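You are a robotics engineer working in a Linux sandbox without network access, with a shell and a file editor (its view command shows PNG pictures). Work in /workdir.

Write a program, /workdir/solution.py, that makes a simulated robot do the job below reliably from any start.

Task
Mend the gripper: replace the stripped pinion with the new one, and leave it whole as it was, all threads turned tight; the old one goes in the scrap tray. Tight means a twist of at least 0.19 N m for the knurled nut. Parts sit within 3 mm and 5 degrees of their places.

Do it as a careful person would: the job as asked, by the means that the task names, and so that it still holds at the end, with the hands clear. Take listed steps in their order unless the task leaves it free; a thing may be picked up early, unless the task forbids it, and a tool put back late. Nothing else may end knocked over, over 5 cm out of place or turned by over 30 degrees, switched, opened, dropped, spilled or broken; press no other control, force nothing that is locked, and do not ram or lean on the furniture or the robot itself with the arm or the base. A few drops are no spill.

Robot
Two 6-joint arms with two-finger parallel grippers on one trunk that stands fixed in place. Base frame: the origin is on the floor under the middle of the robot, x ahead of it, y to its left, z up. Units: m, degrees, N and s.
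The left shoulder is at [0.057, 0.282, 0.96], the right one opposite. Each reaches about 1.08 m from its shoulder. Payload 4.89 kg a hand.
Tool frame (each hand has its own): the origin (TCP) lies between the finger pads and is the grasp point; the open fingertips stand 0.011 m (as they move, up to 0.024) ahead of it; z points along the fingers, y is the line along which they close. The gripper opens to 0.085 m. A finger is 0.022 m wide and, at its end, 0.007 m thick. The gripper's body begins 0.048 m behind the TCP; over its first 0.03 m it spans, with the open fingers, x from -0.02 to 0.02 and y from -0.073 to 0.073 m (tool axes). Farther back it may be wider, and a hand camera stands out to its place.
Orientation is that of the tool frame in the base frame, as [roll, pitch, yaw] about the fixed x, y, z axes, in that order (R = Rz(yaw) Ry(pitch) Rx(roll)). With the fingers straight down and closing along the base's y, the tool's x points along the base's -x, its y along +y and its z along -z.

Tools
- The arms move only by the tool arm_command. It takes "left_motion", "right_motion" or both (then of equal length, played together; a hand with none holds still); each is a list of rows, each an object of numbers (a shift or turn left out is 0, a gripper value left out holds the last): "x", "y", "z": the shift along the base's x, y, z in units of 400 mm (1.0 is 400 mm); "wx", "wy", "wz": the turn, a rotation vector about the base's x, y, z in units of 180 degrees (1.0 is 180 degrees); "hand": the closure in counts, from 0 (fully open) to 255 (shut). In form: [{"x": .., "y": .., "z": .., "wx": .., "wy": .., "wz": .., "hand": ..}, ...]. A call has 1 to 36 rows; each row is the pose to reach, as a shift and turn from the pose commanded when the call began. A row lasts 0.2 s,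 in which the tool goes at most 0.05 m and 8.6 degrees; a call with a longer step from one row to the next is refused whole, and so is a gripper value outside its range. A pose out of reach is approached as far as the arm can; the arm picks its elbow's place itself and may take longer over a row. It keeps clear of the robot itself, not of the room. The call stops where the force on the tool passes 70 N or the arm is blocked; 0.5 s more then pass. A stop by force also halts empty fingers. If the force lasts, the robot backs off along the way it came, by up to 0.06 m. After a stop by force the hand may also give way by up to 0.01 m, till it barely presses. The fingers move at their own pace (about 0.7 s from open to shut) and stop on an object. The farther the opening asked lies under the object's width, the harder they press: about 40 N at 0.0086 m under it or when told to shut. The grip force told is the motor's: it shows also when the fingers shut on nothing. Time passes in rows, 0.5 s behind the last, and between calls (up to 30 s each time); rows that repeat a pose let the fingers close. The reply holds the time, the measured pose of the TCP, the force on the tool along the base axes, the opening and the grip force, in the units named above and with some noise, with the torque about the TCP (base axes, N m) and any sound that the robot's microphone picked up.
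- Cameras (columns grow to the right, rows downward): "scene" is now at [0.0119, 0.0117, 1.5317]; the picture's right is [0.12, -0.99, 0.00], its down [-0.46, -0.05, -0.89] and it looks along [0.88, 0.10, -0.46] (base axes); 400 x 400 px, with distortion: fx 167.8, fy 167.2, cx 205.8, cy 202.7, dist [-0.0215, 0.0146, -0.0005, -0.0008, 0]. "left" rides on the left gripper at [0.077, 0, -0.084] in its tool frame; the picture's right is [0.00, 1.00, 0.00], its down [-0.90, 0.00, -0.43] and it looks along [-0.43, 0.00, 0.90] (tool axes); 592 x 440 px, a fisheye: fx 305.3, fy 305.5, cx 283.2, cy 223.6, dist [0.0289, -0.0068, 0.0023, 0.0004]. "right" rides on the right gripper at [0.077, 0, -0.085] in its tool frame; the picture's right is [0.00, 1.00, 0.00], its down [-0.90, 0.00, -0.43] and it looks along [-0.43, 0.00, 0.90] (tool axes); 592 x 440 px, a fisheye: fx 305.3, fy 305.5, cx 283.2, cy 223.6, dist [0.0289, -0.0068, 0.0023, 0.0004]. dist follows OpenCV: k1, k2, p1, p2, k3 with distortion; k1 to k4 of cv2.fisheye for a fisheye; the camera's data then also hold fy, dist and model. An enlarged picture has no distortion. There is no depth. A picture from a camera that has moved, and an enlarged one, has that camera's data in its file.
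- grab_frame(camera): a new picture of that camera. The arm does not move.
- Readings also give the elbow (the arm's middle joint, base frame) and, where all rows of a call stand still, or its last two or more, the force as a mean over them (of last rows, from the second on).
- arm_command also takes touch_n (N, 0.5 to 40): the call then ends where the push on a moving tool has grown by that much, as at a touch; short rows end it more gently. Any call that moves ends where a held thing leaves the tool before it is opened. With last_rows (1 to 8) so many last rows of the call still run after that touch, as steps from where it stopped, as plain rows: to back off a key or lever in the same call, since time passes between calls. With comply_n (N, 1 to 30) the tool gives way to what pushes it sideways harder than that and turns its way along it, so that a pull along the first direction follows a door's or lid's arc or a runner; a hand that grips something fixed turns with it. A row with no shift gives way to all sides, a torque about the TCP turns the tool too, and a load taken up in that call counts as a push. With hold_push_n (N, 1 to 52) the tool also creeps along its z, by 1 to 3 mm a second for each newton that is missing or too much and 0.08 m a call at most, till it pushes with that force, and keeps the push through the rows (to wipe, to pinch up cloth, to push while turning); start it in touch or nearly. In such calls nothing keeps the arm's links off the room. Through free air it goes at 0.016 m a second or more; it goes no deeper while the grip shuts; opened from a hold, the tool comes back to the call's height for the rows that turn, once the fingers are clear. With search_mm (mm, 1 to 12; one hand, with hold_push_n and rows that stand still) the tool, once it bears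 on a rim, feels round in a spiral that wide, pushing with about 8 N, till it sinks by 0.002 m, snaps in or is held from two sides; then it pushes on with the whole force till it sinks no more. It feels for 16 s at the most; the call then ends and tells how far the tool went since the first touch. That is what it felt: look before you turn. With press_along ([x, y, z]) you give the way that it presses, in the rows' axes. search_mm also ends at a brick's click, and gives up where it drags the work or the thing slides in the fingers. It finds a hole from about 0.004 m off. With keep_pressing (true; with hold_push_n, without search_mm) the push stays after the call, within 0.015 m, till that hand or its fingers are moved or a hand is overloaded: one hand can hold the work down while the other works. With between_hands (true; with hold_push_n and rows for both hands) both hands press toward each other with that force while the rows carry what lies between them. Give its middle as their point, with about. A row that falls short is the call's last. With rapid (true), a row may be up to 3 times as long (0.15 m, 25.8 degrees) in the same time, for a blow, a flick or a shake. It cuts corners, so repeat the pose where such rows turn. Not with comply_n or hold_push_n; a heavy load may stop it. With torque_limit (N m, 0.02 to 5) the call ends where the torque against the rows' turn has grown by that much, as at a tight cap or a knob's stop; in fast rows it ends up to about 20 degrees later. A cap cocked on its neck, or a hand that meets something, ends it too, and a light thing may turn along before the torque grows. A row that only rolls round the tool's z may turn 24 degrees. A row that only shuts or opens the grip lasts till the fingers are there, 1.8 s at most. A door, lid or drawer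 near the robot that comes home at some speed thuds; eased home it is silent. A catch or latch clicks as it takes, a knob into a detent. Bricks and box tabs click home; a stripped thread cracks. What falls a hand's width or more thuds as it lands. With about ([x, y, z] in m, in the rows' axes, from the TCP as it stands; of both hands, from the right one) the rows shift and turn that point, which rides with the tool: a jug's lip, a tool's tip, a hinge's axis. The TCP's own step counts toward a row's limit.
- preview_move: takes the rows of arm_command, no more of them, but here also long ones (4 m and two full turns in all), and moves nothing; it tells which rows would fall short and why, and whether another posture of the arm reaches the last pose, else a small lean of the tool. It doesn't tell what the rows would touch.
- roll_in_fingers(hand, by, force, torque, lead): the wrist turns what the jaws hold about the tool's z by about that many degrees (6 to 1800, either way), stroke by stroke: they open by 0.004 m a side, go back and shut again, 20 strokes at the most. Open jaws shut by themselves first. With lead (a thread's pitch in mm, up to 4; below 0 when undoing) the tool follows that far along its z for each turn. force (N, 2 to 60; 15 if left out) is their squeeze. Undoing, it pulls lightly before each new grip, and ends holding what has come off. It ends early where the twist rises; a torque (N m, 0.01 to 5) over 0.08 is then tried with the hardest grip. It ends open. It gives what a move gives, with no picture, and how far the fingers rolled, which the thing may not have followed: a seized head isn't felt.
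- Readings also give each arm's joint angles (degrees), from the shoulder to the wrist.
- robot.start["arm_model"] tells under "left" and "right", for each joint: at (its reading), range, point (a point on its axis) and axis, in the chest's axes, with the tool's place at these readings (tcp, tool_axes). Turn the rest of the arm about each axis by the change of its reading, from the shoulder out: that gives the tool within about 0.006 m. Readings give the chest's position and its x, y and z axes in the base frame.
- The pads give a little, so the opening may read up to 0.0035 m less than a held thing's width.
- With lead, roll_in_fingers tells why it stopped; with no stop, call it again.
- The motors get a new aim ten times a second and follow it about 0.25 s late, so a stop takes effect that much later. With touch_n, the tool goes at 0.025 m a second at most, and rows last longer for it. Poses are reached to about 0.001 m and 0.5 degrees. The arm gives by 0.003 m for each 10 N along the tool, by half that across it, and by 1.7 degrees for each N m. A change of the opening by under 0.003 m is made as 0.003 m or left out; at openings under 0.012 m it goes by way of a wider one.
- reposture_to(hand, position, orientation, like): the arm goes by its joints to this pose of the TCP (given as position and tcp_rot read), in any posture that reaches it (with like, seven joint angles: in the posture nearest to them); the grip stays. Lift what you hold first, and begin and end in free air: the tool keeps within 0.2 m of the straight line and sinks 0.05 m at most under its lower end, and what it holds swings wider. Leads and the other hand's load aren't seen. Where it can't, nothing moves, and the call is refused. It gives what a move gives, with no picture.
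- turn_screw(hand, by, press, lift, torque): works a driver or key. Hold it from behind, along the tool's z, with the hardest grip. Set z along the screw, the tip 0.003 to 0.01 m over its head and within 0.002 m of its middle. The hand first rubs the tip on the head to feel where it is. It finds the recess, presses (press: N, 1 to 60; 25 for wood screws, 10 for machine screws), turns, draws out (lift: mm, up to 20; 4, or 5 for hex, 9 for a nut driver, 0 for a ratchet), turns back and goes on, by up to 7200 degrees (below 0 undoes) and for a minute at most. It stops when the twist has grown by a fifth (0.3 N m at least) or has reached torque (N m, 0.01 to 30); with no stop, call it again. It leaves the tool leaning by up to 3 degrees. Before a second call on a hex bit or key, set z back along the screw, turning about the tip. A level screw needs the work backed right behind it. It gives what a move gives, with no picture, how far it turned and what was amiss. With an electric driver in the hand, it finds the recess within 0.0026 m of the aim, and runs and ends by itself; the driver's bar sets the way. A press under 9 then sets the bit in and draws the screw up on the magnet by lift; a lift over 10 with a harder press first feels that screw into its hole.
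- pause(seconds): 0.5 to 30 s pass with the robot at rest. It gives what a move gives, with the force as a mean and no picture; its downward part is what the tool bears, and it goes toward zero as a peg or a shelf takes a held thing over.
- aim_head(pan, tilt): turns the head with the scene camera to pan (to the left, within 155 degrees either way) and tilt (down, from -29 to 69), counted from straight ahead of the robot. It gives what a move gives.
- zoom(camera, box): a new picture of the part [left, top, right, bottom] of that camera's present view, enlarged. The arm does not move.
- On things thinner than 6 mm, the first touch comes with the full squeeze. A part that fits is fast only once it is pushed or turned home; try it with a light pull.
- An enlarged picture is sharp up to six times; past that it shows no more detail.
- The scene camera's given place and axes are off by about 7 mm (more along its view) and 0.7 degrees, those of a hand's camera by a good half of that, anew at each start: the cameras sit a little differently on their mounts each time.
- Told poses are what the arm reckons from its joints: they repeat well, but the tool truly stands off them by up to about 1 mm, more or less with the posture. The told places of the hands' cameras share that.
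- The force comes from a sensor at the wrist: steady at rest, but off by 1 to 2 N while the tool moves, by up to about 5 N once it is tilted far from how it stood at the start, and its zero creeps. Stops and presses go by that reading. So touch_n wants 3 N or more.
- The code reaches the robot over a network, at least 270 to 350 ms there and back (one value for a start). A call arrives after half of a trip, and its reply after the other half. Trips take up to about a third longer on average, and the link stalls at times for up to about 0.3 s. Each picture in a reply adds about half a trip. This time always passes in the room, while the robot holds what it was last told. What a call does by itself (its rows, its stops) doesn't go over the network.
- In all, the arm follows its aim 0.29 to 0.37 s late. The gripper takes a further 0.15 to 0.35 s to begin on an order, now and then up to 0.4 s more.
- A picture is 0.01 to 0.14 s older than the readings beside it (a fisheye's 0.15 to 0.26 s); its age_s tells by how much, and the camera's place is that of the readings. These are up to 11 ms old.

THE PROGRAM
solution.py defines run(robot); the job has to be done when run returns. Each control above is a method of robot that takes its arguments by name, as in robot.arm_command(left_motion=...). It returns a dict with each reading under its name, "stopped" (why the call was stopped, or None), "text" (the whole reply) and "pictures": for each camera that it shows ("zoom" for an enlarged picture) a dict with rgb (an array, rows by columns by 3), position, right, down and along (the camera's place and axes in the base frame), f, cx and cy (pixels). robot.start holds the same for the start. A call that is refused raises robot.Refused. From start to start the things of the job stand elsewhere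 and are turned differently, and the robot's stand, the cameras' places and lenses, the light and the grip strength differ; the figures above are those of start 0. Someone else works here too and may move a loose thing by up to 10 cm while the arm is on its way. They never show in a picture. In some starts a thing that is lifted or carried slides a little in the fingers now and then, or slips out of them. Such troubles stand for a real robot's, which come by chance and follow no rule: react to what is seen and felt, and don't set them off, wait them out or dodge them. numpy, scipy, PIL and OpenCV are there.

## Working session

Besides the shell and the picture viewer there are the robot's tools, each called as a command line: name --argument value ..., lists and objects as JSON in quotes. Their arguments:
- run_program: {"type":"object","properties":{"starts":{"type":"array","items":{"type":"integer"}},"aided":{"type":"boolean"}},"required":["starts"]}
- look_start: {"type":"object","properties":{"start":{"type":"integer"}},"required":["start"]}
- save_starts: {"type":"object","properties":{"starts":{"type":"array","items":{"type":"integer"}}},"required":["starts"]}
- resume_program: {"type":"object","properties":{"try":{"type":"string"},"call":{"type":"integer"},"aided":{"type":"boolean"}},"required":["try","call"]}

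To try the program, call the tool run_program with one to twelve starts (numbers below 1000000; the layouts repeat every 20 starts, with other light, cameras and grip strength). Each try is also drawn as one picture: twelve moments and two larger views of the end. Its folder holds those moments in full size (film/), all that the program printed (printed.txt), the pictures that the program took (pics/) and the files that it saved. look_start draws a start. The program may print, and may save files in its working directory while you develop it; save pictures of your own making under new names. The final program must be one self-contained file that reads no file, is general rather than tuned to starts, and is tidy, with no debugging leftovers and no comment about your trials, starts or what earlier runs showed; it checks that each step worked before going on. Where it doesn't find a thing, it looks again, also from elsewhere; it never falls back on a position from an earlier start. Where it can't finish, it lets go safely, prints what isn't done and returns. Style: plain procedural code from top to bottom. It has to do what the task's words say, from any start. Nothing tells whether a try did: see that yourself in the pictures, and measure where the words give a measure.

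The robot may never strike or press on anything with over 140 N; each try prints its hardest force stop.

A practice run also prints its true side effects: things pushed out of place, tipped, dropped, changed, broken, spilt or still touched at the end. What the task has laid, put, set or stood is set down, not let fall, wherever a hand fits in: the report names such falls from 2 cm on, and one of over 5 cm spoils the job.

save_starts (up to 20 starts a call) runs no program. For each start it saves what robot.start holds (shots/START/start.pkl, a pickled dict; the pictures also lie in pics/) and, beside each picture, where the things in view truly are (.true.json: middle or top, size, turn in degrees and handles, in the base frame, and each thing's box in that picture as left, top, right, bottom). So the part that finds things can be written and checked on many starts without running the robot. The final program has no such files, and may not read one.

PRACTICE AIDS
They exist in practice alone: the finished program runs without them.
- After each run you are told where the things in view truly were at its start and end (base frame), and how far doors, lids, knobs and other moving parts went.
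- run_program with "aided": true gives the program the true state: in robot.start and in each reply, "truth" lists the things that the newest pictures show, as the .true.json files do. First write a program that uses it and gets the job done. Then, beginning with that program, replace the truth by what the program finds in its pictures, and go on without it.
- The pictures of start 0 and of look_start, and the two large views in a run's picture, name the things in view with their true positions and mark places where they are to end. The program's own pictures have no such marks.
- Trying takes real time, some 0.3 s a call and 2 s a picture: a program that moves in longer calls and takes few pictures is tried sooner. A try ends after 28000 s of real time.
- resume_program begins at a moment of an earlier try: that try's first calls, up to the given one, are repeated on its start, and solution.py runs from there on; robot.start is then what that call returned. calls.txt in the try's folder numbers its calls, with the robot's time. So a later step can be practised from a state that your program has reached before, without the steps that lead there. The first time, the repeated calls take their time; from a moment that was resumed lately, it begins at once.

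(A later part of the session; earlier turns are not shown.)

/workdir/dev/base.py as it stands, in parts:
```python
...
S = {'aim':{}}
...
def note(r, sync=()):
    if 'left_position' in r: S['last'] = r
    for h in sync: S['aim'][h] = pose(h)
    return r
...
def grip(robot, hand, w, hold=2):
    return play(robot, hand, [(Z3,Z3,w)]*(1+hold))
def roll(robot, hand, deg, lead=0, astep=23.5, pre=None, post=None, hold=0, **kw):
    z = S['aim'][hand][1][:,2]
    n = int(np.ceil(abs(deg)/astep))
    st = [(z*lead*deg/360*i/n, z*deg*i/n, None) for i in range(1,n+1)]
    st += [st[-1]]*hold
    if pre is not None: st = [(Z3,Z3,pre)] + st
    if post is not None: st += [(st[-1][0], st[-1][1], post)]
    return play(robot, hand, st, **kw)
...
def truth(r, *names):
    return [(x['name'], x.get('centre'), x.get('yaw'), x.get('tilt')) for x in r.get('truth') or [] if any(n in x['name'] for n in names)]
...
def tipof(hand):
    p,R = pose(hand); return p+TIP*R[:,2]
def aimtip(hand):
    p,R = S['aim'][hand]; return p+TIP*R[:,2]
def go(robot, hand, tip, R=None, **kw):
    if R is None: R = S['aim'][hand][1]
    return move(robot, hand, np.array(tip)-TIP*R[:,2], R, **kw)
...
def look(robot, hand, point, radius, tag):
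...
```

```bash
cd /workdir; cat > dev/e7.py <<'EOF'
def run(robot):
    note(robot.pause(seconds=0.5), ['left','right'])
    H='left'; s=1
    def P(tag, r):
        print(tag, 't=%.0f tip=%s'%(r['clock'],np.round(tipof(H)*1000,1).tolist()), 'F',r.get(H+'_mean force',r.get(H+'_wrist_force')),'T',r[H+'_torque'],'w',r[H+'_grip_width'],'g',r[H+'_gripper_force'],'j6',r[H+'_joint angles'][6],(r['stopped'] or '')[:70], [l for l in r['text'].split('\n') if 'sound' in l or 'hear' in l]); return r
    r=robot.grab_frame(camera=H); S['cam']=r['pictures'][H]
    c=np.array([0.73578,0.05016,0])
    def j6(): return S['last'][H+'_joint angles'][6]*s
    def wind(to, **kw): return roll(robot,H,j6()-to,**kw)
    P('start',S['last'])
    P('wind',wind(168,hold=1))
    P('on',go(robot,H,c+[0,0,0.8335],step=0.002,hold=2))
    P('turn',roll(robot,H,336,lead=0.001,hold=2))
    z=aimtip(H)[2]
    P('pull',go(robot,H,c+[0,0,z+0.003],hold=2))
    P('back',go(robot,H,c+[0,0,z+0.001],hold=2))
    grip(robot,H,0.032,0)
    go(robot,H,c+[0,0,0.8325])
    for k in range(8):
        wind(168)
        P('grip',grip(robot,H,0.0228,1))
        r=P('turn',roll(robot,H,336,lead=0.0005,hold=2,torque_limit=0.07))
        if r['stopped']: break
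        grip(robot,H,0.032,0)
        go(robot,H,c+[0,0,0.8318])
    print(r['text'])
    look(robot,H,c+[0,0,0.83],0.04,'snug')
    for w in (0.0228,0.021,0.019,0.0):
        grip(robot,H,0.032,0)
        go(robot,H,c+[0,0,0.8318])
        wind(100)
        P('grip %.4f'%w,grip(robot,H,w,2))
        for k in range(14):
            r=P('  step',roll(robot,H,2,hold=2))
            if abs(r[H+'_torque'][2])>0.32: break
        print(truth(robot.grab_frame(camera=H),'nut','bracket','model'))
        if abs(r[H+'_torque'][2])>0.32: break
    grip(robot,H,0.032,0)
    go(robot,H,c+[0,0,0.87])
    look(robot,H,c+[0.04,0,0.83],0.08,'end')
EOF
cat dev/base.py dev/e7.py > solution.py; sed -n 40,52p runs/007_start1/calls.txt | cut -c1-200
```

```text
40 97.9 s arm_command
41 101.9 s arm_command
42 107.0 s arm_command
43 109.6 s arm_command
44 110.8 s arm_command
45 112.6 s arm_command
46 114.2 s arm_command
47 115.6 s arm_command
48 117.0 s arm_command
49 117.3 s zoom
50 119.5 s arm_command
51 121.0 s arm_command
52 123.0 s arm_command
```

resume_program --try "007_start1" --call 47 --aided true

```text
start 1: the program ran to its end; ended at 340 s after 113 calls; force stops 0; side effects: none; picture: runs/009_start1/film.png
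truly, at the start (base frame, m): rack jaw middle [0.784, 0.06, 0.817], turned -90.0 degrees; rack jaw middle [0.77, 0.04, 0.817], turned 90.0 degrees; new pinion middle [0.766, -0.104, 0.754], turned -86.0 degrees; shaft bracket middle [0.777, 0.05, 0.823], turned -90.0 degrees; knurled nut middle [0.736, 0.05, 0.83], turned -90.0 degrees; knurled nut middle [0.818, 0.05, 0.83], turned -90.0 degrees; stripped pinion middle [0.777, 0.049, 0.795], turned 0.0 degrees; grip scrap top [0.777, 0.24, 0.744], turned -90.0 degrees; motor driver middle [0.722, 0.425, 0.758], turned -90.0 degrees; range sensor middle [0.792, 0.38, 0.763], turned -90.0 degrees; scrap tray middle [0.777, 0.24, 0.749], turned -90.0 degrees; control board middle [0.737, 0.495, 0.758], turned -90.0 degrees; planet gear middle [0.727, -0.267, 0.755], turned -90.0 degrees; beacon middle [0.807, 0.47, 0.762], turned -90.0 degrees; rover wheel middle [0.882, 0.377, 0.756], turned -90.0 degrees; module board middle [0.807, 0.47, 0.744], turned -90.0 degrees
truly, at the end (base frame, m): rack jaw middle [0.784, 0.061, 0.817], turned -90.0 degrees; rack jaw middle [0.769, 0.04, 0.817], turned 90.0 degrees; new pinion middle [0.766, -0.104, 0.754], turned -86.0 degrees; shaft bracket middle [0.777, 0.05, 0.823], turned -90.0 degrees; knurled nut middle [0.736, 0.05, 0.83], turned -101.0 degrees; knurled nut middle [0.818, 0.05, 0.83], turned -90.0 degrees; stripped pinion middle [0.776, 0.049, 0.795], turned 0.0 degrees; grip scrap top [0.777, 0.24, 0.744], turned -90.0 degrees; gripper body middle [0.777, 0.05, 0.785], turned -90.0 degrees; spares tray middle [0.766, -0.104, 0.749], turned -86.0 degrees; scrap tray middle [0.777, 0.24, 0.749], turned -90.0 degrees; leaflet middle [0.985, 0.095, 0.873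], turned -90.0 degrees; planet gear middle [0.727, -0.267, 0.755], turned -90.0 degrees; planet gear middle [0.807, -0.267, 0.755], turned -90.0 degrees; range sensor middle [0.792, 0.38, 0.763], turned -90.0 degrees; planet gear middle [0.887, -0.267, 0.755], turned -90.0 degrees
-0.27, -0.41, -0.13] T [0.14, 0.07, 0.21] w 0.0248 g 26.4 j6 82.4  []
  step t=306 tip=[735.3, 50.0, 831.6] F [-0.29, -0.55, -0.31] T [0.06, -0.16, 0.19] w 0.0248 g 26.6 j6 80.2  []
  step t=307 tip=[735.3, 50.0, 831.6] F [-0.46, -0.08, -0.25] T [0.03, -0.04, 0.23] w 0.0248 g 27.0 j6 78.2  []
  step t=309 tip=[735.3, 50.0, 831.6] F [-0.75, -0.08, -0.43] T [0.02, -0.17, 0.21] w 0.0248 g 27.0 j6 76.4  []
  step t=310 tip=[735.3, 50.1, 831.5] F [-0.13, -0.12, 0.26] T [0.1, -0.01, 0.18] w 0.0248 g 27.7 j6 74.2  []
  step t=312 tip=[735.2, 50.1, 831.5] F [-0.62, -0.13, 0.05] T [0.02, -0.16, 0.18] w 0.0248 g 28.1 j6 72.4  []
[('shaft bracket', [0.777, 0.05, 0.823], -90.0, 0), ('knurled nut', [0.736, 0.05, 0.83], -96.0, 0), ('knurled nut', [0.818, 0.05, 0.83], -90.0, 0)]
grip 0.0000 t=319 tip=[735.4, 50.0, 831.6] F [-0.14, -0.26, 0.15] T [0.02, -0.47, -0.01] w 0.0248 g 42.6 j6 100.2  []
  step t=321 tip=[735.3, 50.0, 831.6] F [-0.19, 0.15, -0.15] T [-0.01, 0.2, 0.25] w 0.0248 g 42.8 j6 98.4  []
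  step t=322 tip=[735.3, 50.0, 831.6] F [-0.53, 0.17, 0.21] T [-0.06, -0.36, 0.15] w 0.0248 g 42.4 j6 96.6  []
  step t=324 tip=[735.3, 50.0, 831.5] F [-0.53, -0.42, 0.45] T [0.08, 0.23, 0.13] w 0.0248 g 42.8 j6 94.5  []
  step t=326 tip=[735.3, 50.0, 831.5] F [-0.44, -0.16, 0.22] T [0.0, -0.17, 0.22] w 0.0248 g 43.0 j6 92.5  []
  step t=327 tip=[735.3, 50.1, 831.5] F [-0.1, -0.33, 0.17] T [0.06, 0.03, 0.13] w 0.0243 g 42.8 j6 90.3  []
  step t=329 tip=[735.3, 50.1, 831.5] F [-0.46, -0.39, -0.15] T [0.08, 0.16, 0.14] w 0.0243 g 42.8 j6 88.5  []
  step t=330 tip=[735.3, 50.1, 831.5] F [-0.67, 0.0, 0.14] T [0.11, -0.12, 0.15] w 0.0243 g 42.7 j6 86.5  []
  step t=332 tip=[735.3, 50.1, 831.5] F [-0.5, -0.55, 0.08] T [0.11, -0.01, 0.27] w 0.024 g 42.8 j6 84.7  []
  step t=334 tip=[735.3, 50.2, 831.5] F [-0.49, -0.1, -0.13] T [0.15, 0.24, 0.32] w 0.0243 g 42.8 j6 82.5  []
  step t=335 tip=[735.3, 50.2, 831.5] F [-0.46, -0.38, 0.08] T [-0.12, -0.27, 0.33] w 0.0243 g 42.7 j6 80.9  []
[('shaft bracket', [0.777, 0.05, 0.823], -90.0, 0), ('knurled nut', [0.736, 0.05, 0.83], -101.0, 0), ('knurled nut', [0.818, 0.05, 0.83], -90.0, 0)]
   look 2 end [('rack jaw', [0.784, 0.061, 0.817], -90.0, 1), ('rack jaw', [0.769, 0.04, 0.817], 90.0, 1), ('new pinion', [0.766, -0.104, 0.754], -86.0, 0), ('shaft bracket', [0.777, 0.05, 0.823], -90.0, 0), ('knurled nut', [0.736, 0.05, 0.83], -101.0, 0), ('knurled nut', [0.818, 0.05, 0.83], -90.0, 0), ('stripped pinion', [0.776, 0.049, 0.795], 0.0, 0)]
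```

```bash
cd /workdir; cat runs/009_start1/printed.txt | cut -c1-220 | grep -v '^left\|^right\|^chest\|^head'
```

```text
start t=117 tip=[735.9, 49.8, 847.3] F [-0.31, -0.02, -0.97] T [-0.01, -0.05, -0.02] w 0.0248 g 42.6 j6 -10.0  []
wind t=120 tip=[735.9, 49.6, 847.9] F [-0.1, -0.5, -0.9] T [0.08, -0.01, -0.01] w 0.0248 g 42.8 j6 167.9  []
on t=123 tip=[735.4, 50.3, 834.7] F [-0.77, -0.04, 1.15] T [0.05, -0.05, -0.02] w 0.0248 g 43.1 j6 167.8  []
turn t=128 tip=[735.5, 50.3, 833.8] F [-0.42, 0.07, 2.63] T [0.0, -0.03, 0.02] w 0.0248 g 42.8 j6 -168.3  []
pull t=129 tip=[735.5, 50.3, 833.8] F [0.39, -0.18, -4.71] T [-0.03, -0.08, -0.04] w 0.0248 g 42.2 j6 -168.0  []
back t=131 tip=[735.5, 50.3, 833.8] F [-1.12, 0.41, -1.99] T [0.01, -0.04, -0.04] w 0.0248 g 43.1 j6 -168.0  []
grip t=140 tip=[735.7, 50.3, 832.5] F [-0.47, 0.37, -0.32] T [0.01, -0.15, 0.0] w 0.0243 g 6.3 j6 168.0  []
turn t=146 tip=[735.7, 50.4, 831.9] F [-0.45, -0.67, -0.18] T [0.08, -0.1, 0.01] w 0.0243 g 6.0 j6 -168.1  []
grip t=156 tip=[735.8, 50.3, 832.1] F [-0.48, -0.41, -0.38] T [0.11, -0.06, -0.03] w 0.0243 g 5.5 j6 168.1  []
turn t=162 tip=[735.4, 50.3, 831.3] F [-0.4, 0.23, -0.15] T [-0.06, -0.04, -0.01] w 0.024 g 4.4 j6 -168.1  []
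grip t=170 tip=[735.6, 50.3, 832.5] F [-0.29, -0.09, -0.13] T [0.06, -0.09, -0.02] w 0.0248 g 6.0 j6 168.1  []
turn t=176 tip=[735.2, 50.3, 831.5] F [-0.82, 0.17, -0.12] T [0.02, -0.14, -0.03] w 0.0243 g 4.2 j6 -167.9  []
grip t=185 tip=[735.9, 50.3, 831.7] F [-0.24, -0.05, -0.06] T [0.04, -0.06, -0.01] w 0.0248 g 8.8 j6 168.2  []
turn t=192 tip=[735.8, 50.2, 831.0] F [-0.72, -0.31, -0.18] T [0.02, -0.14, -0.02] w 0.0248 g 9.1 j6 -168.0  []
grip t=202 tip=[735.7, 50.3, 832.0] F [-0.8, -0.12, -0.43] T [0.0, -0.11, -0.02] w 0.0248 g 11.4 j6 167.9  []
turn t=210 tip=[735.9, 50.5, 831.0] F [-0.35, -0.36, -0.2] T [0.03, -0.06, -0.04] w 0.0248 g 11.2 j6 -167.9  []
grip t=220 tip=[735.9, 50.0, 832.1] F [-0.29, -0.01, -0.52] T [0.03, -0.04, -0.01] w 0.0248 g 11.2 j6 168.0  []
turn t=222 tip=[736.0, 50.2, 831.7] F [0.6, -1.1, -0.7] T [0.1, -0.03, -0.04] w 0.0248 g 10.6 j6 16.5 stopped in row 8 (left hand): the torque grew by the amount asked; the []
clock: 222.3
stopped in row 8 (left hand): the torque grew by the amount asked; the commanded pose is now the measured one
   look 1 snug [('rack jaw', [0.784, 0.061, 0.817], -90.0, 1), ('rack jaw', [0.77, 0.04, 0.817], 90.0, 1), ('new pinion', [0.766, -0.104, 0.754], -86.0, 0), ('shaft bracket', [0.777, 0.05, 0.823], -90.0, 0), ('knurled nu
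grip 0.0228 t=230 tip=[735.6, 50.3, 831.6] F [-0.16, -0.17, -0.43] T [0.0, -0.05, -0.05] w 0.0243 g 5.3 j6 99.8  []
  step t=232 tip=[735.6, 50.2, 831.7] F [-0.49, -0.1, 0.19] T [0.01, -0.12, 0.0] w 0.0243 g 4.8 j6 97.9  []
  step t=234 tip=[735.6, 50.2, 831.6] F [-0.35, -0.22, -0.17] T [0.02, -0.01, 0.03] w 0.024 g 4.9 j6 95.8  []
  step t=235 tip=[735.5, 50.2, 831.6] F [-0.15, -0.32, 0.04] T [0.0, -0.03, 0.03] w 0.024 g 4.3 j6 94.1  []
  step t=237 tip=[735.5, 50.2, 831.6] F [-0.1, -0.06, -0.1] T [-0.02, -0.04, 0.03] w 0.024 g 4.3 j6 92.0  []
  step t=238 tip=[735.5, 50.2, 831.6] F [-0.13, -0.21, 0.25] T [0.03, -0.08, 0.02] w 0.024 g 4.1 j6 90.0  []
  step t=240 tip=[735.4, 50.2, 831.6] F [-0.58, -0.1, -0.21] T [-0.01, -0.06, 0.03] w 0.024 g 4.5 j6 87.9  []
  step t=242 tip=[735.4, 50.2, 831.6] F [-0.31, -0.5, -0.17] T [0.08, -0.07, 0.03] w 0.0243 g 4.2 j6 86.0  []
  step t=243 tip=[735.4, 50.2, 831.6] F [-0.35, -0.11, -0.14] T [-0.01, -0.03, 0.03] w 0.0243 g 5.3 j6 84.0  []
  step t=245 tip=[735.4, 50.2, 831.6] F [-0.39, -0.54, -0.61] T [0.1, -0.03, 0.05] w 0.0243 g 5.3 j6 82.1  []
  step t=247 tip=[735.4, 50.1, 831.6] F [-0.55, -0.4, -0.25] T [0.03, -0.09, 0.02] w 0.0243 g 8.1 j6 79.9  []
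  step t=248 tip=[735.4, 50.1, 831.6] F [-0.43, -0.47, -0.01] T [0.05, -0.06, 0.04] w 0.0243 g 7.3 j6 78.0  []
  step t=250 tip=[735.3, 50.1, 831.6] F [-0.24, -0.3, -0.16] T [0.07, -0.01, 0.05] w 0.0248 g 7.7 j6 76.0  []
  step t=252 tip=[735.3, 50.1, 831.6] F [-0.3, -0.22, -0.21] T [0.05, -0.03, 0.06] w 0.0248 g 7.7 j6 73.9  []
  step t=253 tip=[735.3, 50.1, 831.6] F [-0.32, -0.44, 0.18] T [0.08, -0.05, 0.05] w 0.0248 g 8.3 j6 71.9  []
[('shaft bracket', [0.777, 0.05, 0.823], -90.0, 0), ('knurled nut', [0.736, 0.05, 0.83], -72.0, 0), ('knurled nut', [0.818, 0.05, 0.83], -90.0, 0)]
grip 0.0210 t=260 tip=[735.5, 50.0, 831.6] F [0.11, -0.51, 0.07] T [0.08, 0.0, -0.02] w 0.0248 g 19.1 j6 100.0  []
  step t=262 tip=[735.5, 50.0, 831.6] F [-0.1, -0.39, -0.37] T [0.08, -0.03, 0.06] w 0.0248 g 19.2 j6 98.1  []
  step t=263 tip=[735.5, 50.0, 831.6] F [-0.58, -0.13, -0.17] T [0.01, -0.06, 0.11] w 0.0248 g 19.3 j6 96.2  []
  step t=265 tip=[735.5, 50.0, 831.6] F [-0.54, -0.35, 0.1] T [0.05, -0.06, 0.15] w 0.0248 g 19.1 j6 94.3  []
  step t=266 tip=[735.5, 50.0, 831.6] F [-0.53, -0.07, -0.14] T [0.01, -0.06, 0.09] w 0.0248 g 19.2 j6 92.3  []
  step t=268 tip=[735.4, 50.1, 831.6] F [-0.86, -0.09, -0.14] T [0.0, -0.12, 0.13] w 0.0248 g 19.5 j6 90.1  []
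  step t=270 tip=[735.4, 50.1, 831.6] F [-0.57, 0.16, 0.29] T [-0.04, -0.03, 0.13] w 0.0248 g 19.4 j6 88.2  []
  step t=271 tip=[735.4, 50.1, 831.6] F [-0.17, -0.02, 0.02] T [0.03, -0.02, 0.1] w 0.0248 g 18.9 j6 86.0  []
  step t=273 tip=[735.3, 50.1, 831.6] F [-0.05, -0.18, 0.1] T [0.07, 0.0, 0.08] w 0.0248 g 18.9 j6 84.2  []
  step t=274 tip=[735.3, 50.1, 831.6] F [-0.52, -0.44, 0.14] T [0.05, -0.05, 0.08] w 0.0248 g 18.7 j6 82.2  []
  step t=276 tip=[735.3, 50.1, 831.6] F [-0.26, -0.66, -0.02] T [0.08, -0.03, 0.07] w 0.0248 g 19.2 j6 80.2  []
  step t=278 tip=[735.3, 50.0, 831.6] F [-0.22, -0.13, 0.55] T [0.01, -0.01, 0.07] w 0.0248 g 18.7 j6 78.2  []
  step t=279 tip=[735.3, 50.0, 831.6] F [-0.36, -0.15, 0.09] T [0.06, 0.01, 0.04] w 0.0243 g 17.7 j6 76.1  []
  step t=281 tip=[735.3, 50.0, 831.6] F [-0.52, -0.24, 0.04] T [0.08, -0.04, 0.07] w 0.0243 g 18.0 j6 74.1  []
  step t=282 tip=[735.3, 50.0, 831.6] F [-0.42, -0.03, -0.15] T [-0.02, 0.01, 0.14] w 0.024 g 17.9 j6 72.2  []
[('shaft bracket', [0.777, 0.05, 0.823], -90.0, 0), ('knurled nut', [0.736, 0.05, 0.83], -82.0, 0), ('knurled nut', [0.818, 0.05, 0.83], -90.0, 0)]
grip 0.0190 t=289 tip=[735.4, 49.9, 831.6] F [-0.02, -0.07, 0.0] T [-0.03, -0.08, -0.02] w 0.0243 g 25.7 j6 99.7  []
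  step t=291 tip=[735.5, 49.9, 831.6] F [-0.16, -0.32, -0.12] T [0.04, -0.1, 0.11] w 0.0243 g 25.7 j6 98.0  []
  step t=293 tip=[735.4, 49.9, 831.6] F [-0.51, 0.17, 0.39] T [-0.08, -0.26, 0.16] w 0.0243 g 25.7 j6 96.2  []
  step t=294 tip=[735.4, 49.9, 831.6] F [-0.54, -0.02, 0.53] T [-0.06, -0.14, 0.23] w 0.0243 g 25.8 j6 94.2  []
  step t=296 tip=[735.3, 49.9, 831.6] F [-0.48, -0.36, 0.24] T [0.02, -0.21, 0.18] w 0.0243 g 25.8 j6 92.3  []
  step t=298 tip=[735.3, 49.9, 831.6] F [-0.47, -0.17, 0.15] T [0.12, 0.17, 0.2] w 0.0243 g 25.6 j6 90.2  []
  step t=299 tip=[735.3, 49.9, 831.6] F [-0.9, 0.03, 0.21] T [-0.07, -0.12, 0.2] w 0.0243 g 26.1 j6 88.5  []
  step t=301 tip=[735.3, 50.0, 831.6] F [-0.59, -0.13, 0.03] T [0.08, 0.0, 0.25] w 0.0243 g 26.1 j6 86.2  []
  step t=302 tip=[735.3, 50.0, 831.6] F [-0.39, -0.26, 0.05] T [0.08, -0.07, 0.26] w 0.0243 g 26.3 j6 84.4  []
  step t=304 tip=[735.3, 50.0, 831.6] F [-0.27, -0.41, -0.13] T [0.14, 0.07, 0.21] w 0.0248 g 26.4 j6 82.4  []
  step t=306 tip=[735.3, 50.0, 831.6] F [-0.29, -0.55, -0.31] T [0.06, -0.16, 0.19] w 0.0248 g 26.6 j6 80.2  []
  step t=307 tip=[735.3, 50.0, 831.6] F [-0.46, -0.08, -0.25] T [0.03, -0.04, 0.23] w 0.0248 g 27.0 j6 78.2  []
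  step t=309 tip=[735.3, 50.0, 831.6] F [-0.75, -0.08, -0.43] T [0.02, -0.17, 0.21] w 0.0248 g 27.0 j6 76.4  []
  step t=310 tip=[735.3, 50.1, 831.5] F [-0.13, -0.12, 0.26] T [0.1, -0.01, 0.18] w 0.0248 g 27.7 j6 74.2  []
  step t=312 tip=[735.2, 50.1, 831.5] F [-0.62, -0.13, 0.05] T [0.02, -0.16, 0.18] w 0.0248 g 28.1 j6 72.4  []
[('shaft bracket', [0.777, 0.05, 0.823], -90.0, 0), ('knurled nut', [0.736, 0.05, 0.83], -96.0, 0), ('knurled nut', [0.818, 0.05, 0.83], -90.0, 0)]
grip 0.0000 t=319 tip=[735.4, 50.0, 831.6] F [-0.14, -0.26, 0.15] T [0.02, -0.47, -0.01] w 0.0248 g 42.6 j6 100.2  []
  step t=321 tip=[735.3, 50.0, 831.6] F [-0.19, 0.15, -0.15] T [-0.01, 0.2, 0.25] w 0.0248 g 42.8 j6 98.4  []
  step t=322 tip=[735.3, 50.0, 831.6] F [-0.53, 0.17, 0.21] T [-0.06, -0.36, 0.15] w 0.0248 g 42.4 j6 96.6  []
  step t=324 tip=[735.3, 50.0, 831.5] F [-0.53, -0.42, 0.45] T [0.08, 0.23, 0.13] w 0.0248 g 42.8 j6 94.5  []
  step t=326 tip=[735.3, 50.0, 831.5] F [-0.44, -0.16, 0.22] T [0.0, -0.17, 0.22] w 0.0248 g 43.0 j6 92.5  []
  step t=327 tip=[735.3, 50.1, 831.5] F [-0.1, -0.33, 0.17] T [0.06, 0.03, 0.13] w 0.0243 g 42.8 j6 90.3  []
  step t=329 tip=[735.3, 50.1, 831.5] F [-0.46, -0.39, -0.15] T [0.08, 0.16, 0.14] w 0.0243 g 42.8 j6 88.5  []
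  step t=330 tip=[735.3, 50.1, 831.5] F [-0.67, 0.0, 0.14] T [0.11, -0.12, 0.15] w 0.0243 g 42.7 j6 86.5  []
  step t=332 tip=[735.3, 50.1, 831.5] F [-0.5, -0.55, 0.08] T [0.11, -0.01, 0.27] w 0.024 g 42.8 j6 84.7  []
  step t=334 tip=[735.3, 50.2, 831.5] F [-0.49, -0.1, -0.13] T [0.15, 0.24, 0.32] w 0.0243 g 42.8 j6 82.5  []
  step t=335 tip=[735.3, 50.2, 831.5] F [-0.46, -0.38, 0.08] T [-0.12, -0.27, 0.33] w 0.0243 g 42.7 j6 80.9  []
[('shaft bracket', [0.777, 0.05, 0.823], -90.0, 0), ('knurled nut', [0.736, 0.05, 0.83], -101.0, 0), ('knurled nut', [0.818, 0.05, 0.83], -90.0, 0)]
   look 2 end [('rack jaw', [0.784, 0.061, 0.817], -90.0, 1), ('rack jaw', [0.769, 0.04, 0.817], 90.0, 1), ('new pinion', [0.766, -0.104, 0.754], -86.0, 0), ('shaft bracket', [0.777, 0.05, 0.823], -90.0, 0), ('knurled nu
```

```bash
cd /workdir; wc -l runs/009_start1/calls.txt; head -3 runs/009_start1/calls.txt; tail -12 runs/009_start1/calls.txt; grep -n "22[0-9]\.[0-9] s" runs/009_start1/calls.txt
```

```text
160 runs/009_start1/calls.txt
1 1.3 s aim_head
2 1.7 s zoom
3 4.5 s arm_command
149 324.0 s arm_command
150 325.6 s arm_command
151 327.2 s arm_command
152 328.8 s arm_command
153 330.4 s arm_command
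154 332.0 s arm_command
155 333.6 s arm_command
156 335.2 s arm_command
157 335.6 s grab_frame
158 337.8 s arm_command
159 339.0 s arm_command
160 339.4 s zoom
84:84 222.3 s arm_command
85:85 222.7 s zoom
86:86 224.4 s arm_command
87:87 225.7 s arm_command
88:88 227.4 s arm_command
```

```bash
cd /workdir; cat > dev/e8.py <<'EOF'
def run(robot):
    note(robot.pause(seconds=0.5), ['left','right'])
    H='left'; s=1
    def P(tag, r):
        print(tag, 't=%.0f tip=%s'%(r['clock'],np.round(tipof(H)*1000,1).tolist()), 'F',r.get(H+'_mean force',r.get(H+'_wrist_force')),'T',r[H+'_torque'],'w',r[H+'_grip_width'],'g',r[H+'_gripper_force'],'j6',r[H+'_joint angles'][6],(r['stopped'] or '')[:70], [l for l in r['text'].split('\n') if not l.startswith(('chest','head','left','right','clock','stopped'))]); return r
    r=robot.grab_frame(camera=H); S['cam']=r['pictures'][H]
    c=np.array([0.73578,0.05016,0])
    def j6(): return S['last'][H+'_joint angles'][6]*s
    def wind(to, **kw): return roll(robot,H,j6()-to,**kw)
    def T(): print('   ',truth(robot.grab_frame(camera=H),'nut','bracket','body'))
    P('start',S['last']); T()
    grip(robot,H,0.032,0)
    go(robot,H,c+[0,0,0.8318]); wind(150)
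    P('grip',grip(robot,H,0.0,2))
    for lim in (0.15,0.25,0.3):
        P('tq %.2f'%lim,roll(robot,H,60,astep=2,torque_limit=lim))
        for k in range(3): P('  pause',note(robot.pause(seconds=0.5)))
        T()
        grip(robot,H,0.032,0); wind(150); P('grip',grip(robot,H,0.0,2))
    for k in range(12):
        P('more',roll(robot,H,10,astep=2.5,hold=2)); T()
    grip(robot,H,0.032,0)
    go(robot,H,c+[0,0,0.87])
    look(robot,H,c+[0.04,0,0.83],0.08,'end')
EOF
cat dev/base.py dev/e8.py > solution.py
```

```text
(no output)
```

resume_program --try "009_start1" --call 84 --aided true

```text
start 1: the program ran to its end; ended at 306 s after 58 calls; force stops 0; side effects: none; picture: runs/010_start1/film.png
truly, at the start (base frame, m): rack jaw middle [0.784, 0.06, 0.817], turned -90.0 degrees; rack jaw middle [0.77, 0.04, 0.817], turned 90.0 degrees; new pinion middle [0.766, -0.104, 0.754], turned -86.0 degrees; shaft bracket middle [0.777, 0.05, 0.823], turned -90.0 degrees; knurled nut middle [0.736, 0.05, 0.83], turned -90.0 degrees; knurled nut middle [0.818, 0.05, 0.83], turned -90.0 degrees; stripped pinion middle [0.777, 0.049, 0.795], turned 0.0 degrees; grip scrap top [0.777, 0.24, 0.744], turned -90.0 degrees; motor driver middle [0.722, 0.425, 0.758], turned -90.0 degrees; range sensor middle [0.792, 0.38, 0.763], turned -90.0 degrees; scrap tray middle [0.777, 0.24, 0.749], turned -90.0 degrees; control board middle [0.737, 0.495, 0.758], turned -90.0 degrees; planet gear middle [0.727, -0.267, 0.755], turned -90.0 degrees; beacon middle [0.807, 0.47, 0.762], turned -90.0 degrees; rover wheel middle [0.882, 0.377, 0.756], turned -90.0 degrees; module board middle [0.807, 0.47, 0.744], turned -90.0 degrees
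truly, at the end (base frame, m): rack jaw middle [0.784, 0.061, 0.817], turned -90.0 degrees; rack jaw middle [0.77, 0.04, 0.817], turned 90.0 degrees; new pinion middle [0.766, -0.104, 0.754], turned -86.0 degrees; shaft bracket middle [0.777, 0.05, 0.823], turned -90.0 degrees; knurled nut middle [0.736, 0.05, 0.83], turned -112.0 degrees; knurled nut middle [0.818, 0.05, 0.83], turned -90.0 degrees; stripped pinion middle [0.777, 0.049, 0.795], turned 0.0 degrees; grip scrap top [0.777, 0.24, 0.744], turned -90.0 degrees; gripper body middle [0.777, 0.05, 0.785], turned -90.0 degrees; spares tray middle [0.766, -0.104, 0.749], turned -86.0 degrees; scrap tray middle [0.777, 0.24, 0.749], turned -90.0 degrees; leaflet middle [0.985, 0.095, 0.873], turned -90.0 degrees; planet gear middle [0.727, -0.267, 0.755], turned -90.0 degrees; planet gear middle [0.807, -0.267, 0.755], turned -90.0 degrees; range sensor middle [0.792, 0.38, 0.763], turned -90.0 degrees; planet gear middle [0.887, -0.267, 0.755], turned -90.0 degrees
2] F [-0.15, -0.35, 0.25] T [0.07, 0.01, 0.29] w 0.0248 g 42.4 j6 90.5  []
    [('shaft bracket', [0.777, 0.05, 0.823], -90.0, 0), ('knurled nut', [0.736, 0.05, 0.83], -109.0, 0), ('knurled nut', [0.818, 0.05, 0.83], -90.0, 0), ('gripper body', [0.777, 0.05, 0.785], -90.0, 0)]
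more t=288 tip=[735.7, 51.0, 831.2] F [-0.11, -0.44, 0.12] T [0.04, -0.15, 0.15] w 0.0248 g 42.7 j6 80.3  []
    [('shaft bracket', [0.777, 0.05, 0.823], -90.0, 0), ('knurled nut', [0.736, 0.05, 0.83], -109.0, 0), ('knurled nut', [0.818, 0.05, 0.83], -90.0, 0), ('gripper body', [0.777, 0.05, 0.785], -90.0, 0)]
more t=291 tip=[735.8, 50.8, 831.2] F [0.11, -0.26, 0.06] T [0.21, 0.09, 0.36] w 0.0243 g 43.2 j6 70.5  []
    [('shaft bracket', [0.777, 0.05, 0.823], -90.0, 0), ('knurled nut', [0.736, 0.05, 0.83], -110.0, 0), ('knurled nut', [0.818, 0.05, 0.83], -90.0, 0), ('gripper body', [0.777, 0.05, 0.785], -90.0, 0)]
more t=294 tip=[735.8, 50.6, 831.2] F [0.4, -0.64, 0.39] T [0.11, 0.13, 0.39] w 0.0248 g 43.0 j6 60.7  []
    [('shaft bracket', [0.777, 0.05, 0.823], -90.0, 0), ('knurled nut', [0.736, 0.05, 0.83], -111.0, 0), ('knurled nut', [0.818, 0.05, 0.83], -90.0, 0), ('gripper body', [0.777, 0.05, 0.785], -90.0, 0)]
more t=296 tip=[735.7, 50.4, 831.2] F [0.04, -0.59, -0.18] T [-0.1, -0.21, 0.12] w 0.0248 g 43.3 j6 50.2  []
    [('shaft bracket', [0.777, 0.05, 0.823], -90.0, 0), ('knurled nut', [0.736, 0.05, 0.83], -111.0, 0), ('knurled nut', [0.818, 0.05, 0.83], -90.0, 0), ('gripper body', [0.777, 0.05, 0.785], -90.0, 0)]
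more t=299 tip=[735.7, 50.4, 831.2] F [-0.02, -0.22, -0.26] T [0.04, -0.12, 0.29] w 0.0243 g 42.5 j6 40.7  []
    [('shaft bracket', [0.777, 0.05, 0.823], -90.0, 0), ('knurled nut', [0.736, 0.05, 0.83], -111.0, 0), ('knurled nut', [0.818, 0.05, 0.83], -90.0, 0), ('gripper body', [0.777, 0.05, 0.785], -90.0, 0)]
more t=302 tip=[735.5, 50.3, 831.2] F [-0.12, -0.35, 0.07] T [0.02, 0.0, 0.42] w 0.0248 g 42.7 j6 30.8  []
    [('shaft bracket', [0.777, 0.05, 0.823], -90.0, 0), ('knurled nut', [0.736, 0.05, 0.83], -112.0, 0), ('knurled nut', [0.818, 0.05, 0.83], -90.0, 0), ('gripper body', [0.777, 0.05, 0.785], -90.0, 0)]
   look 1 end [('rack jaw', [0.784, 0.061, 0.817], -90.0, 1), ('rack jaw', [0.77, 0.04, 0.817], 90.0, 1), ('new pinion', [0.766, -0.104, 0.754], -86.0, 0), ('shaft bracket', [0.777, 0.05, 0.823], -90.0, 0), ('knurled nut', [0.736, 0.05, 0.83], -112.0, 0), ('knurled nut', [0.818, 0.05, 0.83], -90.0, 0), ('stripped pinion', [0.777, 0.049, 0.795], 0.0, 0)]
```

```bash
cd /workdir; cat runs/010_start1/printed.txt | sed -e "s/('shaft bracket.*\[0.736, 0.05, 0.83\], \([-0-9.]*\), 0).*('gripper body', \(.*\)/nut \1 body \2/" | cut -c1-200
```

```text
start t=224 tip=[736.1, 50.2, 831.7] F [0.39, -1.19, -0.47] T [0.11, -0.04, -0.02] w 0.0248 g 11.2 j6 16.9  []
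    [nut -57.0 body [0.777, 0.05, 0.785], -90.0, 0)]
grip t=232 tip=[735.5, 50.5, 831.4] F [0.34, 0.8, 0.3] T [0.05, -0.1, -0.01] w 0.0248 g 42.8 j6 149.7  []
tq 0.15 t=235 tip=[735.5, 50.6, 831.3] F [0.2, -0.5, 0.1] T [0.07, -0.08, -0.12] w 0.0248 g 43.0 j6 133.4 stopped in row 9 (left hand): the torque grew by the amount asked; the []
  pause t=237 tip=[735.5, 50.6, 831.3] F [-0.16, -0.24, -0.05] T [0.03, -0.04, -0.03] w 0.0248 g 42.7 j6 133.6  []
  pause t=238 tip=[735.5, 50.6, 831.3] F [-0.16, -0.24, -0.07] T [0.07, -0.05, -0.03] w 0.0248 g 43.1 j6 133.6  []
  pause t=239 tip=[735.5, 50.6, 831.3] F [-0.16, -0.28, -0.06] T [0.05, -0.02, -0.02] w 0.0248 g 42.8 j6 133.6  []
    [nut -73.0 body [0.777, 0.05, 0.785], -90.0, 0)]
grip t=245 tip=[735.4, 50.5, 831.3] F [-0.24, -0.87, -0.18] T [0.13, -0.06, -0.02] w 0.0248 g 42.8 j6 149.9  []
tq 0.25 t=248 tip=[735.5, 50.6, 831.3] F [-2.0, -0.9, 1.4] T [0.36, -0.24, -0.25] w 0.0248 g 43.2 j6 139.8 stopped in row 7 (left hand): the torque grew by the amount asked; the []
  pause t=249 tip=[735.5, 50.5, 831.3] F [-0.56, -0.46, 0.65] T [-0.16, 0.14, -0.04] w 0.0248 g 43.0 j6 140.2  []
  pause t=250 tip=[735.5, 50.5, 831.3] F [-0.26, 0.03, 0.55] T [0.32, -0.37, -0.08] w 0.0248 g 42.9 j6 140.3  []
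  pause t=252 tip=[735.5, 50.5, 831.2] F [-0.14, -0.15, 0.47] T [0.28, -0.23, -0.07] w 0.0248 g 42.9 j6 140.3  []
    [nut -82.0 body [0.777, 0.05, 0.785], -90.0, 0)]
grip t=257 tip=[735.4, 50.5, 831.2] F [-0.27, 0.03, -0.16] T [-0.02, -0.07, 0.01] w 0.0248 g 42.9 j6 150.3  []
tq 0.30 t=259 tip=[735.4, 50.5, 831.2] F [1.6, -0.3, 0.1] T [-0.07, 0.12, -0.21] w 0.0248 g 42.4 j6 146.8 stopped in row 3 (left hand): the torque grew by the amount asked; the []
  pause t=260 tip=[735.4, 50.5, 831.2] F [-0.14, -0.21, 0.54] T [0.23, -0.32, -0.08] w 0.0248 g 42.8 j6 147.2  []
  pause t=262 tip=[735.4, 50.5, 831.2] F [-0.19, -0.26, 0.39] T [-0.12, 0.26, 0.06] w 0.0248 g 42.6 j6 147.3  []
  pause t=263 tip=[735.4, 50.5, 831.2] F [-0.13, -0.46, 0.19] T [0.04, -0.02, 0.02] w 0.0248 g 42.9 j6 147.4  []
    [nut -85.0 body [0.777, 0.05, 0.785], -90.0, 0)]
grip t=269 tip=[735.4, 50.5, 831.3] F [0.05, -0.11, 0.3] T [-0.14, 0.18, 0.04] w 0.0248 g 43.0 j6 149.9  []
more t=271 tip=[735.5, 50.5, 831.2] F [-0.04, -0.24, -0.01] T [0.02, 0.0, 0.27] w 0.0248 g 42.4 j6 140.6  []
    [nut -94.0 body [0.777, 0.05, 0.785], -90.0, 0)]
more t=274 tip=[735.6, 50.6, 831.2] F [-0.47, -0.27, -0.1] T [0.02, -0.1, 0.32] w 0.0248 g 43.0 j6 130.8  []
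    [nut -102.0 body [0.777, 0.05, 0.785], -90.0, 0)]
more t=277 tip=[735.5, 50.7, 831.1] F [-0.37, 0.03, 0.11] T [0.09, -0.16, 0.19] w 0.0248 g 43.0 j6 120.3  []
    [nut -102.0 body [0.777, 0.05, 0.785], -90.0, 0)]
more t=280 tip=[735.6, 50.7, 831.2] F [-0.29, -0.08, 0.31] T [0.0, -0.29, 0.28] w 0.024 g 42.8 j6 110.4  []
    [nut -103.0 body [0.777, 0.05, 0.785], -90.0, 0)]
more t=282 tip=[735.5, 50.8, 831.2] F [-0.26, -0.01, 0.29] T [-0.03, -0.17, 0.51] w 0.0243 g 42.6 j6 100.7  []
    [nut -108.0 body [0.777, 0.05, 0.785], -90.0, 0)]
more t=285 tip=[735.6, 50.9, 831.2] F [-0.15, -0.35, 0.25] T [0.07, 0.01, 0.29] w 0.0248 g 42.4 j6 90.5  []
    [nut -109.0 body [0.777, 0.05, 0.785], -90.0, 0)]
more t=288 tip=[735.7, 51.0, 831.2] F [-0.11, -0.44, 0.12] T [0.04, -0.15, 0.15] w 0.0248 g 42.7 j6 80.3  []
    [nut -109.0 body [0.777, 0.05, 0.785], -90.0, 0)]
more t=291 tip=[735.8, 50.8, 831.2] F [0.11, -0.26, 0.06] T [0.21, 0.09, 0.36] w 0.0243 g 43.2 j6 70.5  []
    [nut -110.0 body [0.777, 0.05, 0.785], -90.0, 0)]
more t=294 tip=[735.8, 50.6, 831.2] F [0.4, -0.64, 0.39] T [0.11, 0.13, 0.39] w 0.0248 g 43.0 j6 60.7  []
    [nut -111.0 body [0.777, 0.05, 0.785], -90.0, 0)]
more t=296 tip=[735.7, 50.4, 831.2] F [0.04, -0.59, -0.18] T [-0.1, -0.21, 0.12] w 0.0248 g 43.3 j6 50.2  []
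    [nut -111.0 body [0.777, 0.05, 0.785], -90.0, 0)]
more t=299 tip=[735.7, 50.4, 831.2] F [-0.02, -0.22, -0.26] T [0.04, -0.12, 0.29] w 0.0243 g 42.5 j6 40.7  []
    [nut -111.0 body [0.777, 0.05, 0.785], -90.0, 0)]
more t=302 tip=[735.5, 50.3, 831.2] F [-0.12, -0.35, 0.07] T [0.02, 0.0, 0.42] w 0.0248 g 42.7 j6 30.8  []
    [nut -112.0 body [0.777, 0.05, 0.785], -90.0, 0)]
   look 1 end [('rack jaw', [0.784, 0.061, 0.817], -90.0, 1), ('rack jaw', [0.77, 0.04, 0.817], 90.0, 1), ('new pinion', [0.766, -0.104, 0.754], -86.0, 0), ('shaft bracket', [0.777, 0.05, 0.823], -90.
```

```bash
cd /workdir; cat dev/mont.py; ls runs/007_start0/*.png runs/008_start1/*.png | tr '\n' ' '; cd runs/007_start0; python ../../dev/mont.py /tmp/m1.png 4 400 head.png v01*.png v02*.png v05*.png v06*.png v07*.png v08*.png v12*.png v13*.png v14*.png v15*.png v16*.png
```

```text
import sys, cv2, numpy as np
out=sys.argv[1]; cols=int(sys.argv[2]); w=int(sys.argv[3]); fs=sys.argv[4:]
ims=[]
for f in fs:
    im=cv2.imread(f); h=int(im.shape[0]*w/im.shape[1]); im=cv2.resize(im,(w,h),interpolation=cv2.INTER_AREA if w<im.shape[1] else cv2.INTER_CUBIC)
    cv2.putText(im,'/'.join(f.split('/')[-3::2])[-34:] if f.count('/')>1 else f,(3,14),0,0.42,(0,255,255),1); ims.append(im)
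H=max(i.shape[0] for i in ims)
ims=[np.pad(i,((0,H-i.shape[0]),(0,0),(0,0))) for i in ims]
while len(ims)%cols: ims.append(np.zeros_like(ims[0]))
cv2.imwrite(out,np.vstack([np.hstack(ims[i:i+cols]) for i in range(0,len(ims),cols)]))
runs/007_start0/film.png runs/007_start0/head.png runs/007_start0/v01_cal0.png runs/007_start0/v02_cal1.png runs/007_start0/v03_cal2.png runs/007_start0/v04_cal3.png runs/007_start0/v05_cal4.png runs/007_start0/v06_nut0_pre.png runs/007_start0/v07_nut0_held.png runs/007_start0/v08_nut0_parked.png runs/007_start0/v09_nut1_pre.png runs/007_start0/v10_nut1_held.png runs/007_start0/v11_nut1_parked.png runs/007_start0/v12_bracket_on.png runs/007_start0/v13_bracket_held.png runs/007_start0/v14_bracket_carried.png runs/007_start0/v15_bracket_parked.png runs/007_start0/v16_collar_on.png runs/007_start0/v17_collar_pre.png runs/007_start0/v18_collar_held.png runs/007_start0/v19_collar_parked.png runs/007_start0/v20_old_on.png runs/007_start0/v21_old_pre.png runs/007_start0/v22_old_held.png runs/007_start0/v23_empty.png runs/007_start0/v24_scrap.png runs/007_start0/v25_empty2.png runs/008_start1/film.png runs/008_start1/v01_new_loose.png runs/008_start1/v02_new_held.png runs/008_start1/v03_new_over.png runs/008_start1/v04_new_on.png runs/008_start1/v05_new_on.png runs/008_start1/v06_new_in.png runs/008_start1/v07_collar_loose.png runs/008_start1/v08_collar_held.png runs/008_start1/v09_collar_over.png runs/008_start1/v10_collar_in.png runs/008_start1/v11_bracket_loose.png runs/008_start1/v12_bracket_held.png runs/008_start1/v13_bracket_over.png runs/008_start1/v14_bracket_in.png runs/008_start1/v15_nut_loose.png runs/008_start1/v16_nut_held.png runs/008_start1/v17_nut_on.png 
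```

View /tmp/m1.png

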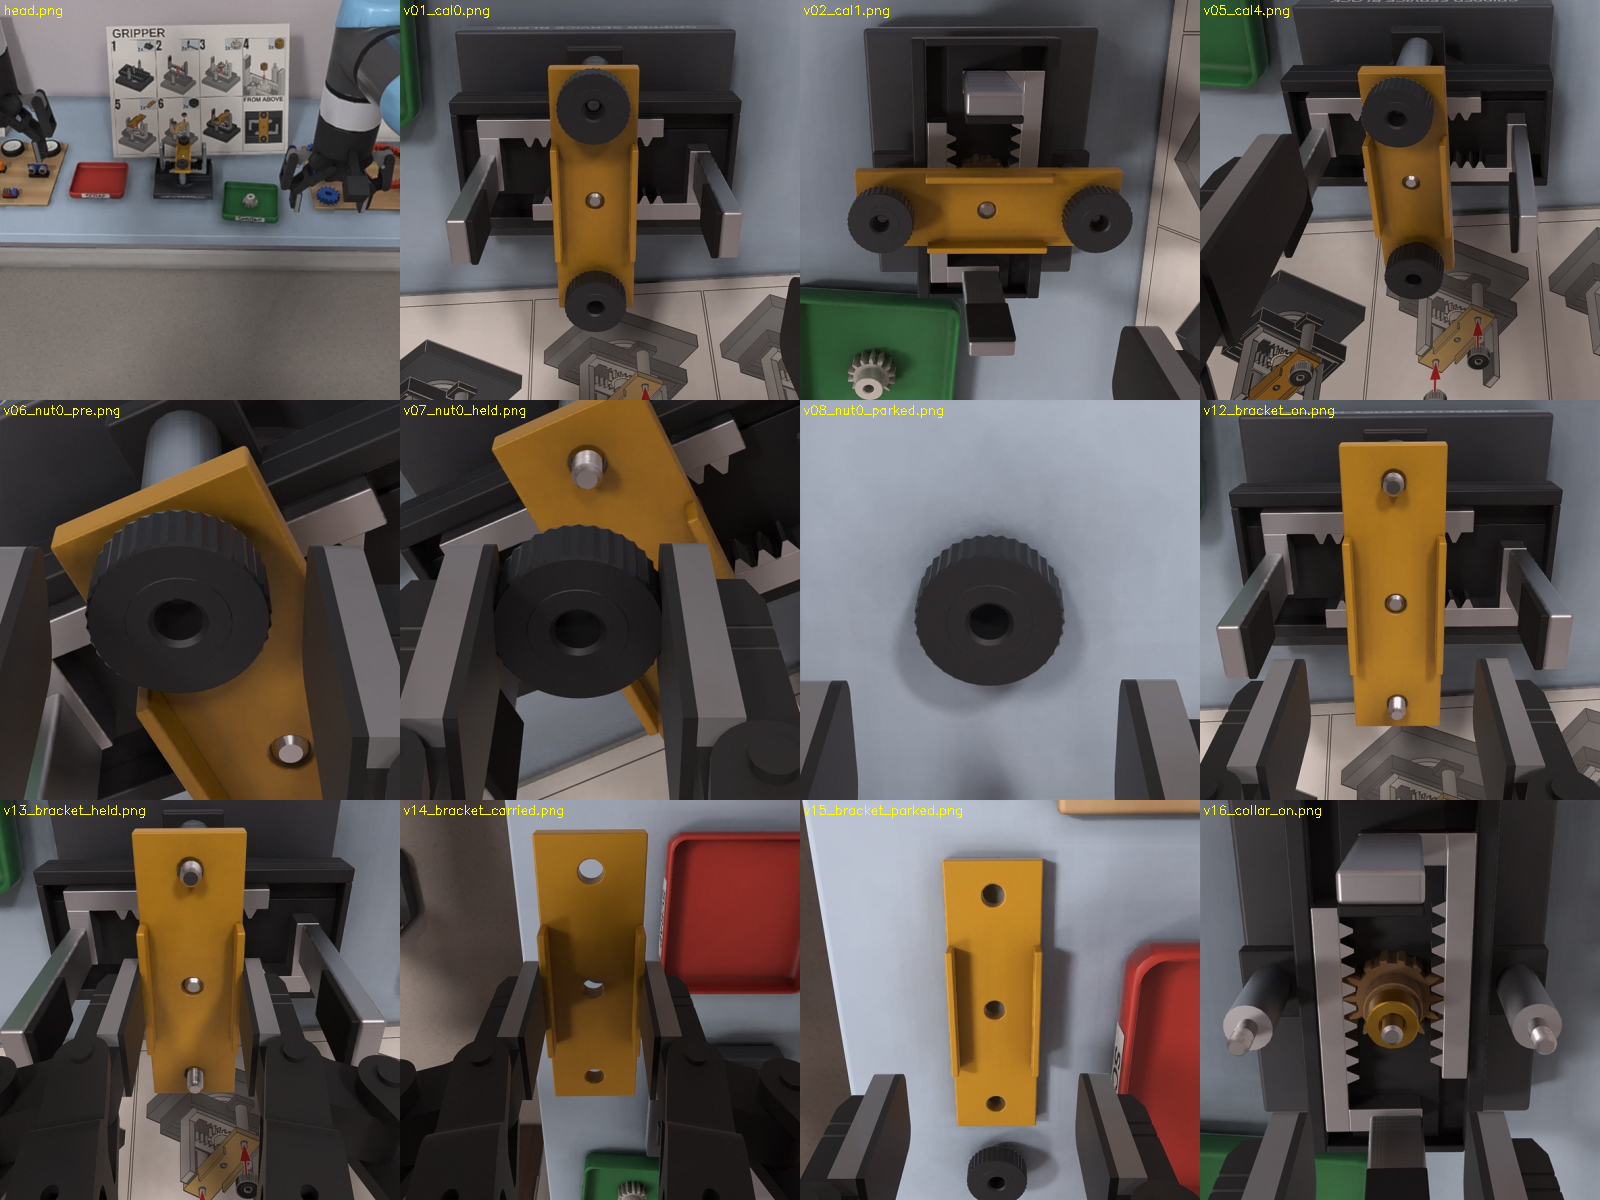

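```bash
cd /workdir/runs; python ../dev/mont.py /tmp/m1.png 4 400 007_start0/v18*.png 007_start0/v19*.png 007_start0/v22*.png 007_start0/v23*.png 007_start0/v25*.png 008_start1/v01*.png 008_start1/v02*.png 008_start1/v03*.png 008_start1/v04*.png 008_start1/v06*.png 008_start1/v09*.png 008_start1/v10*.png
```

```text
(no output)
```

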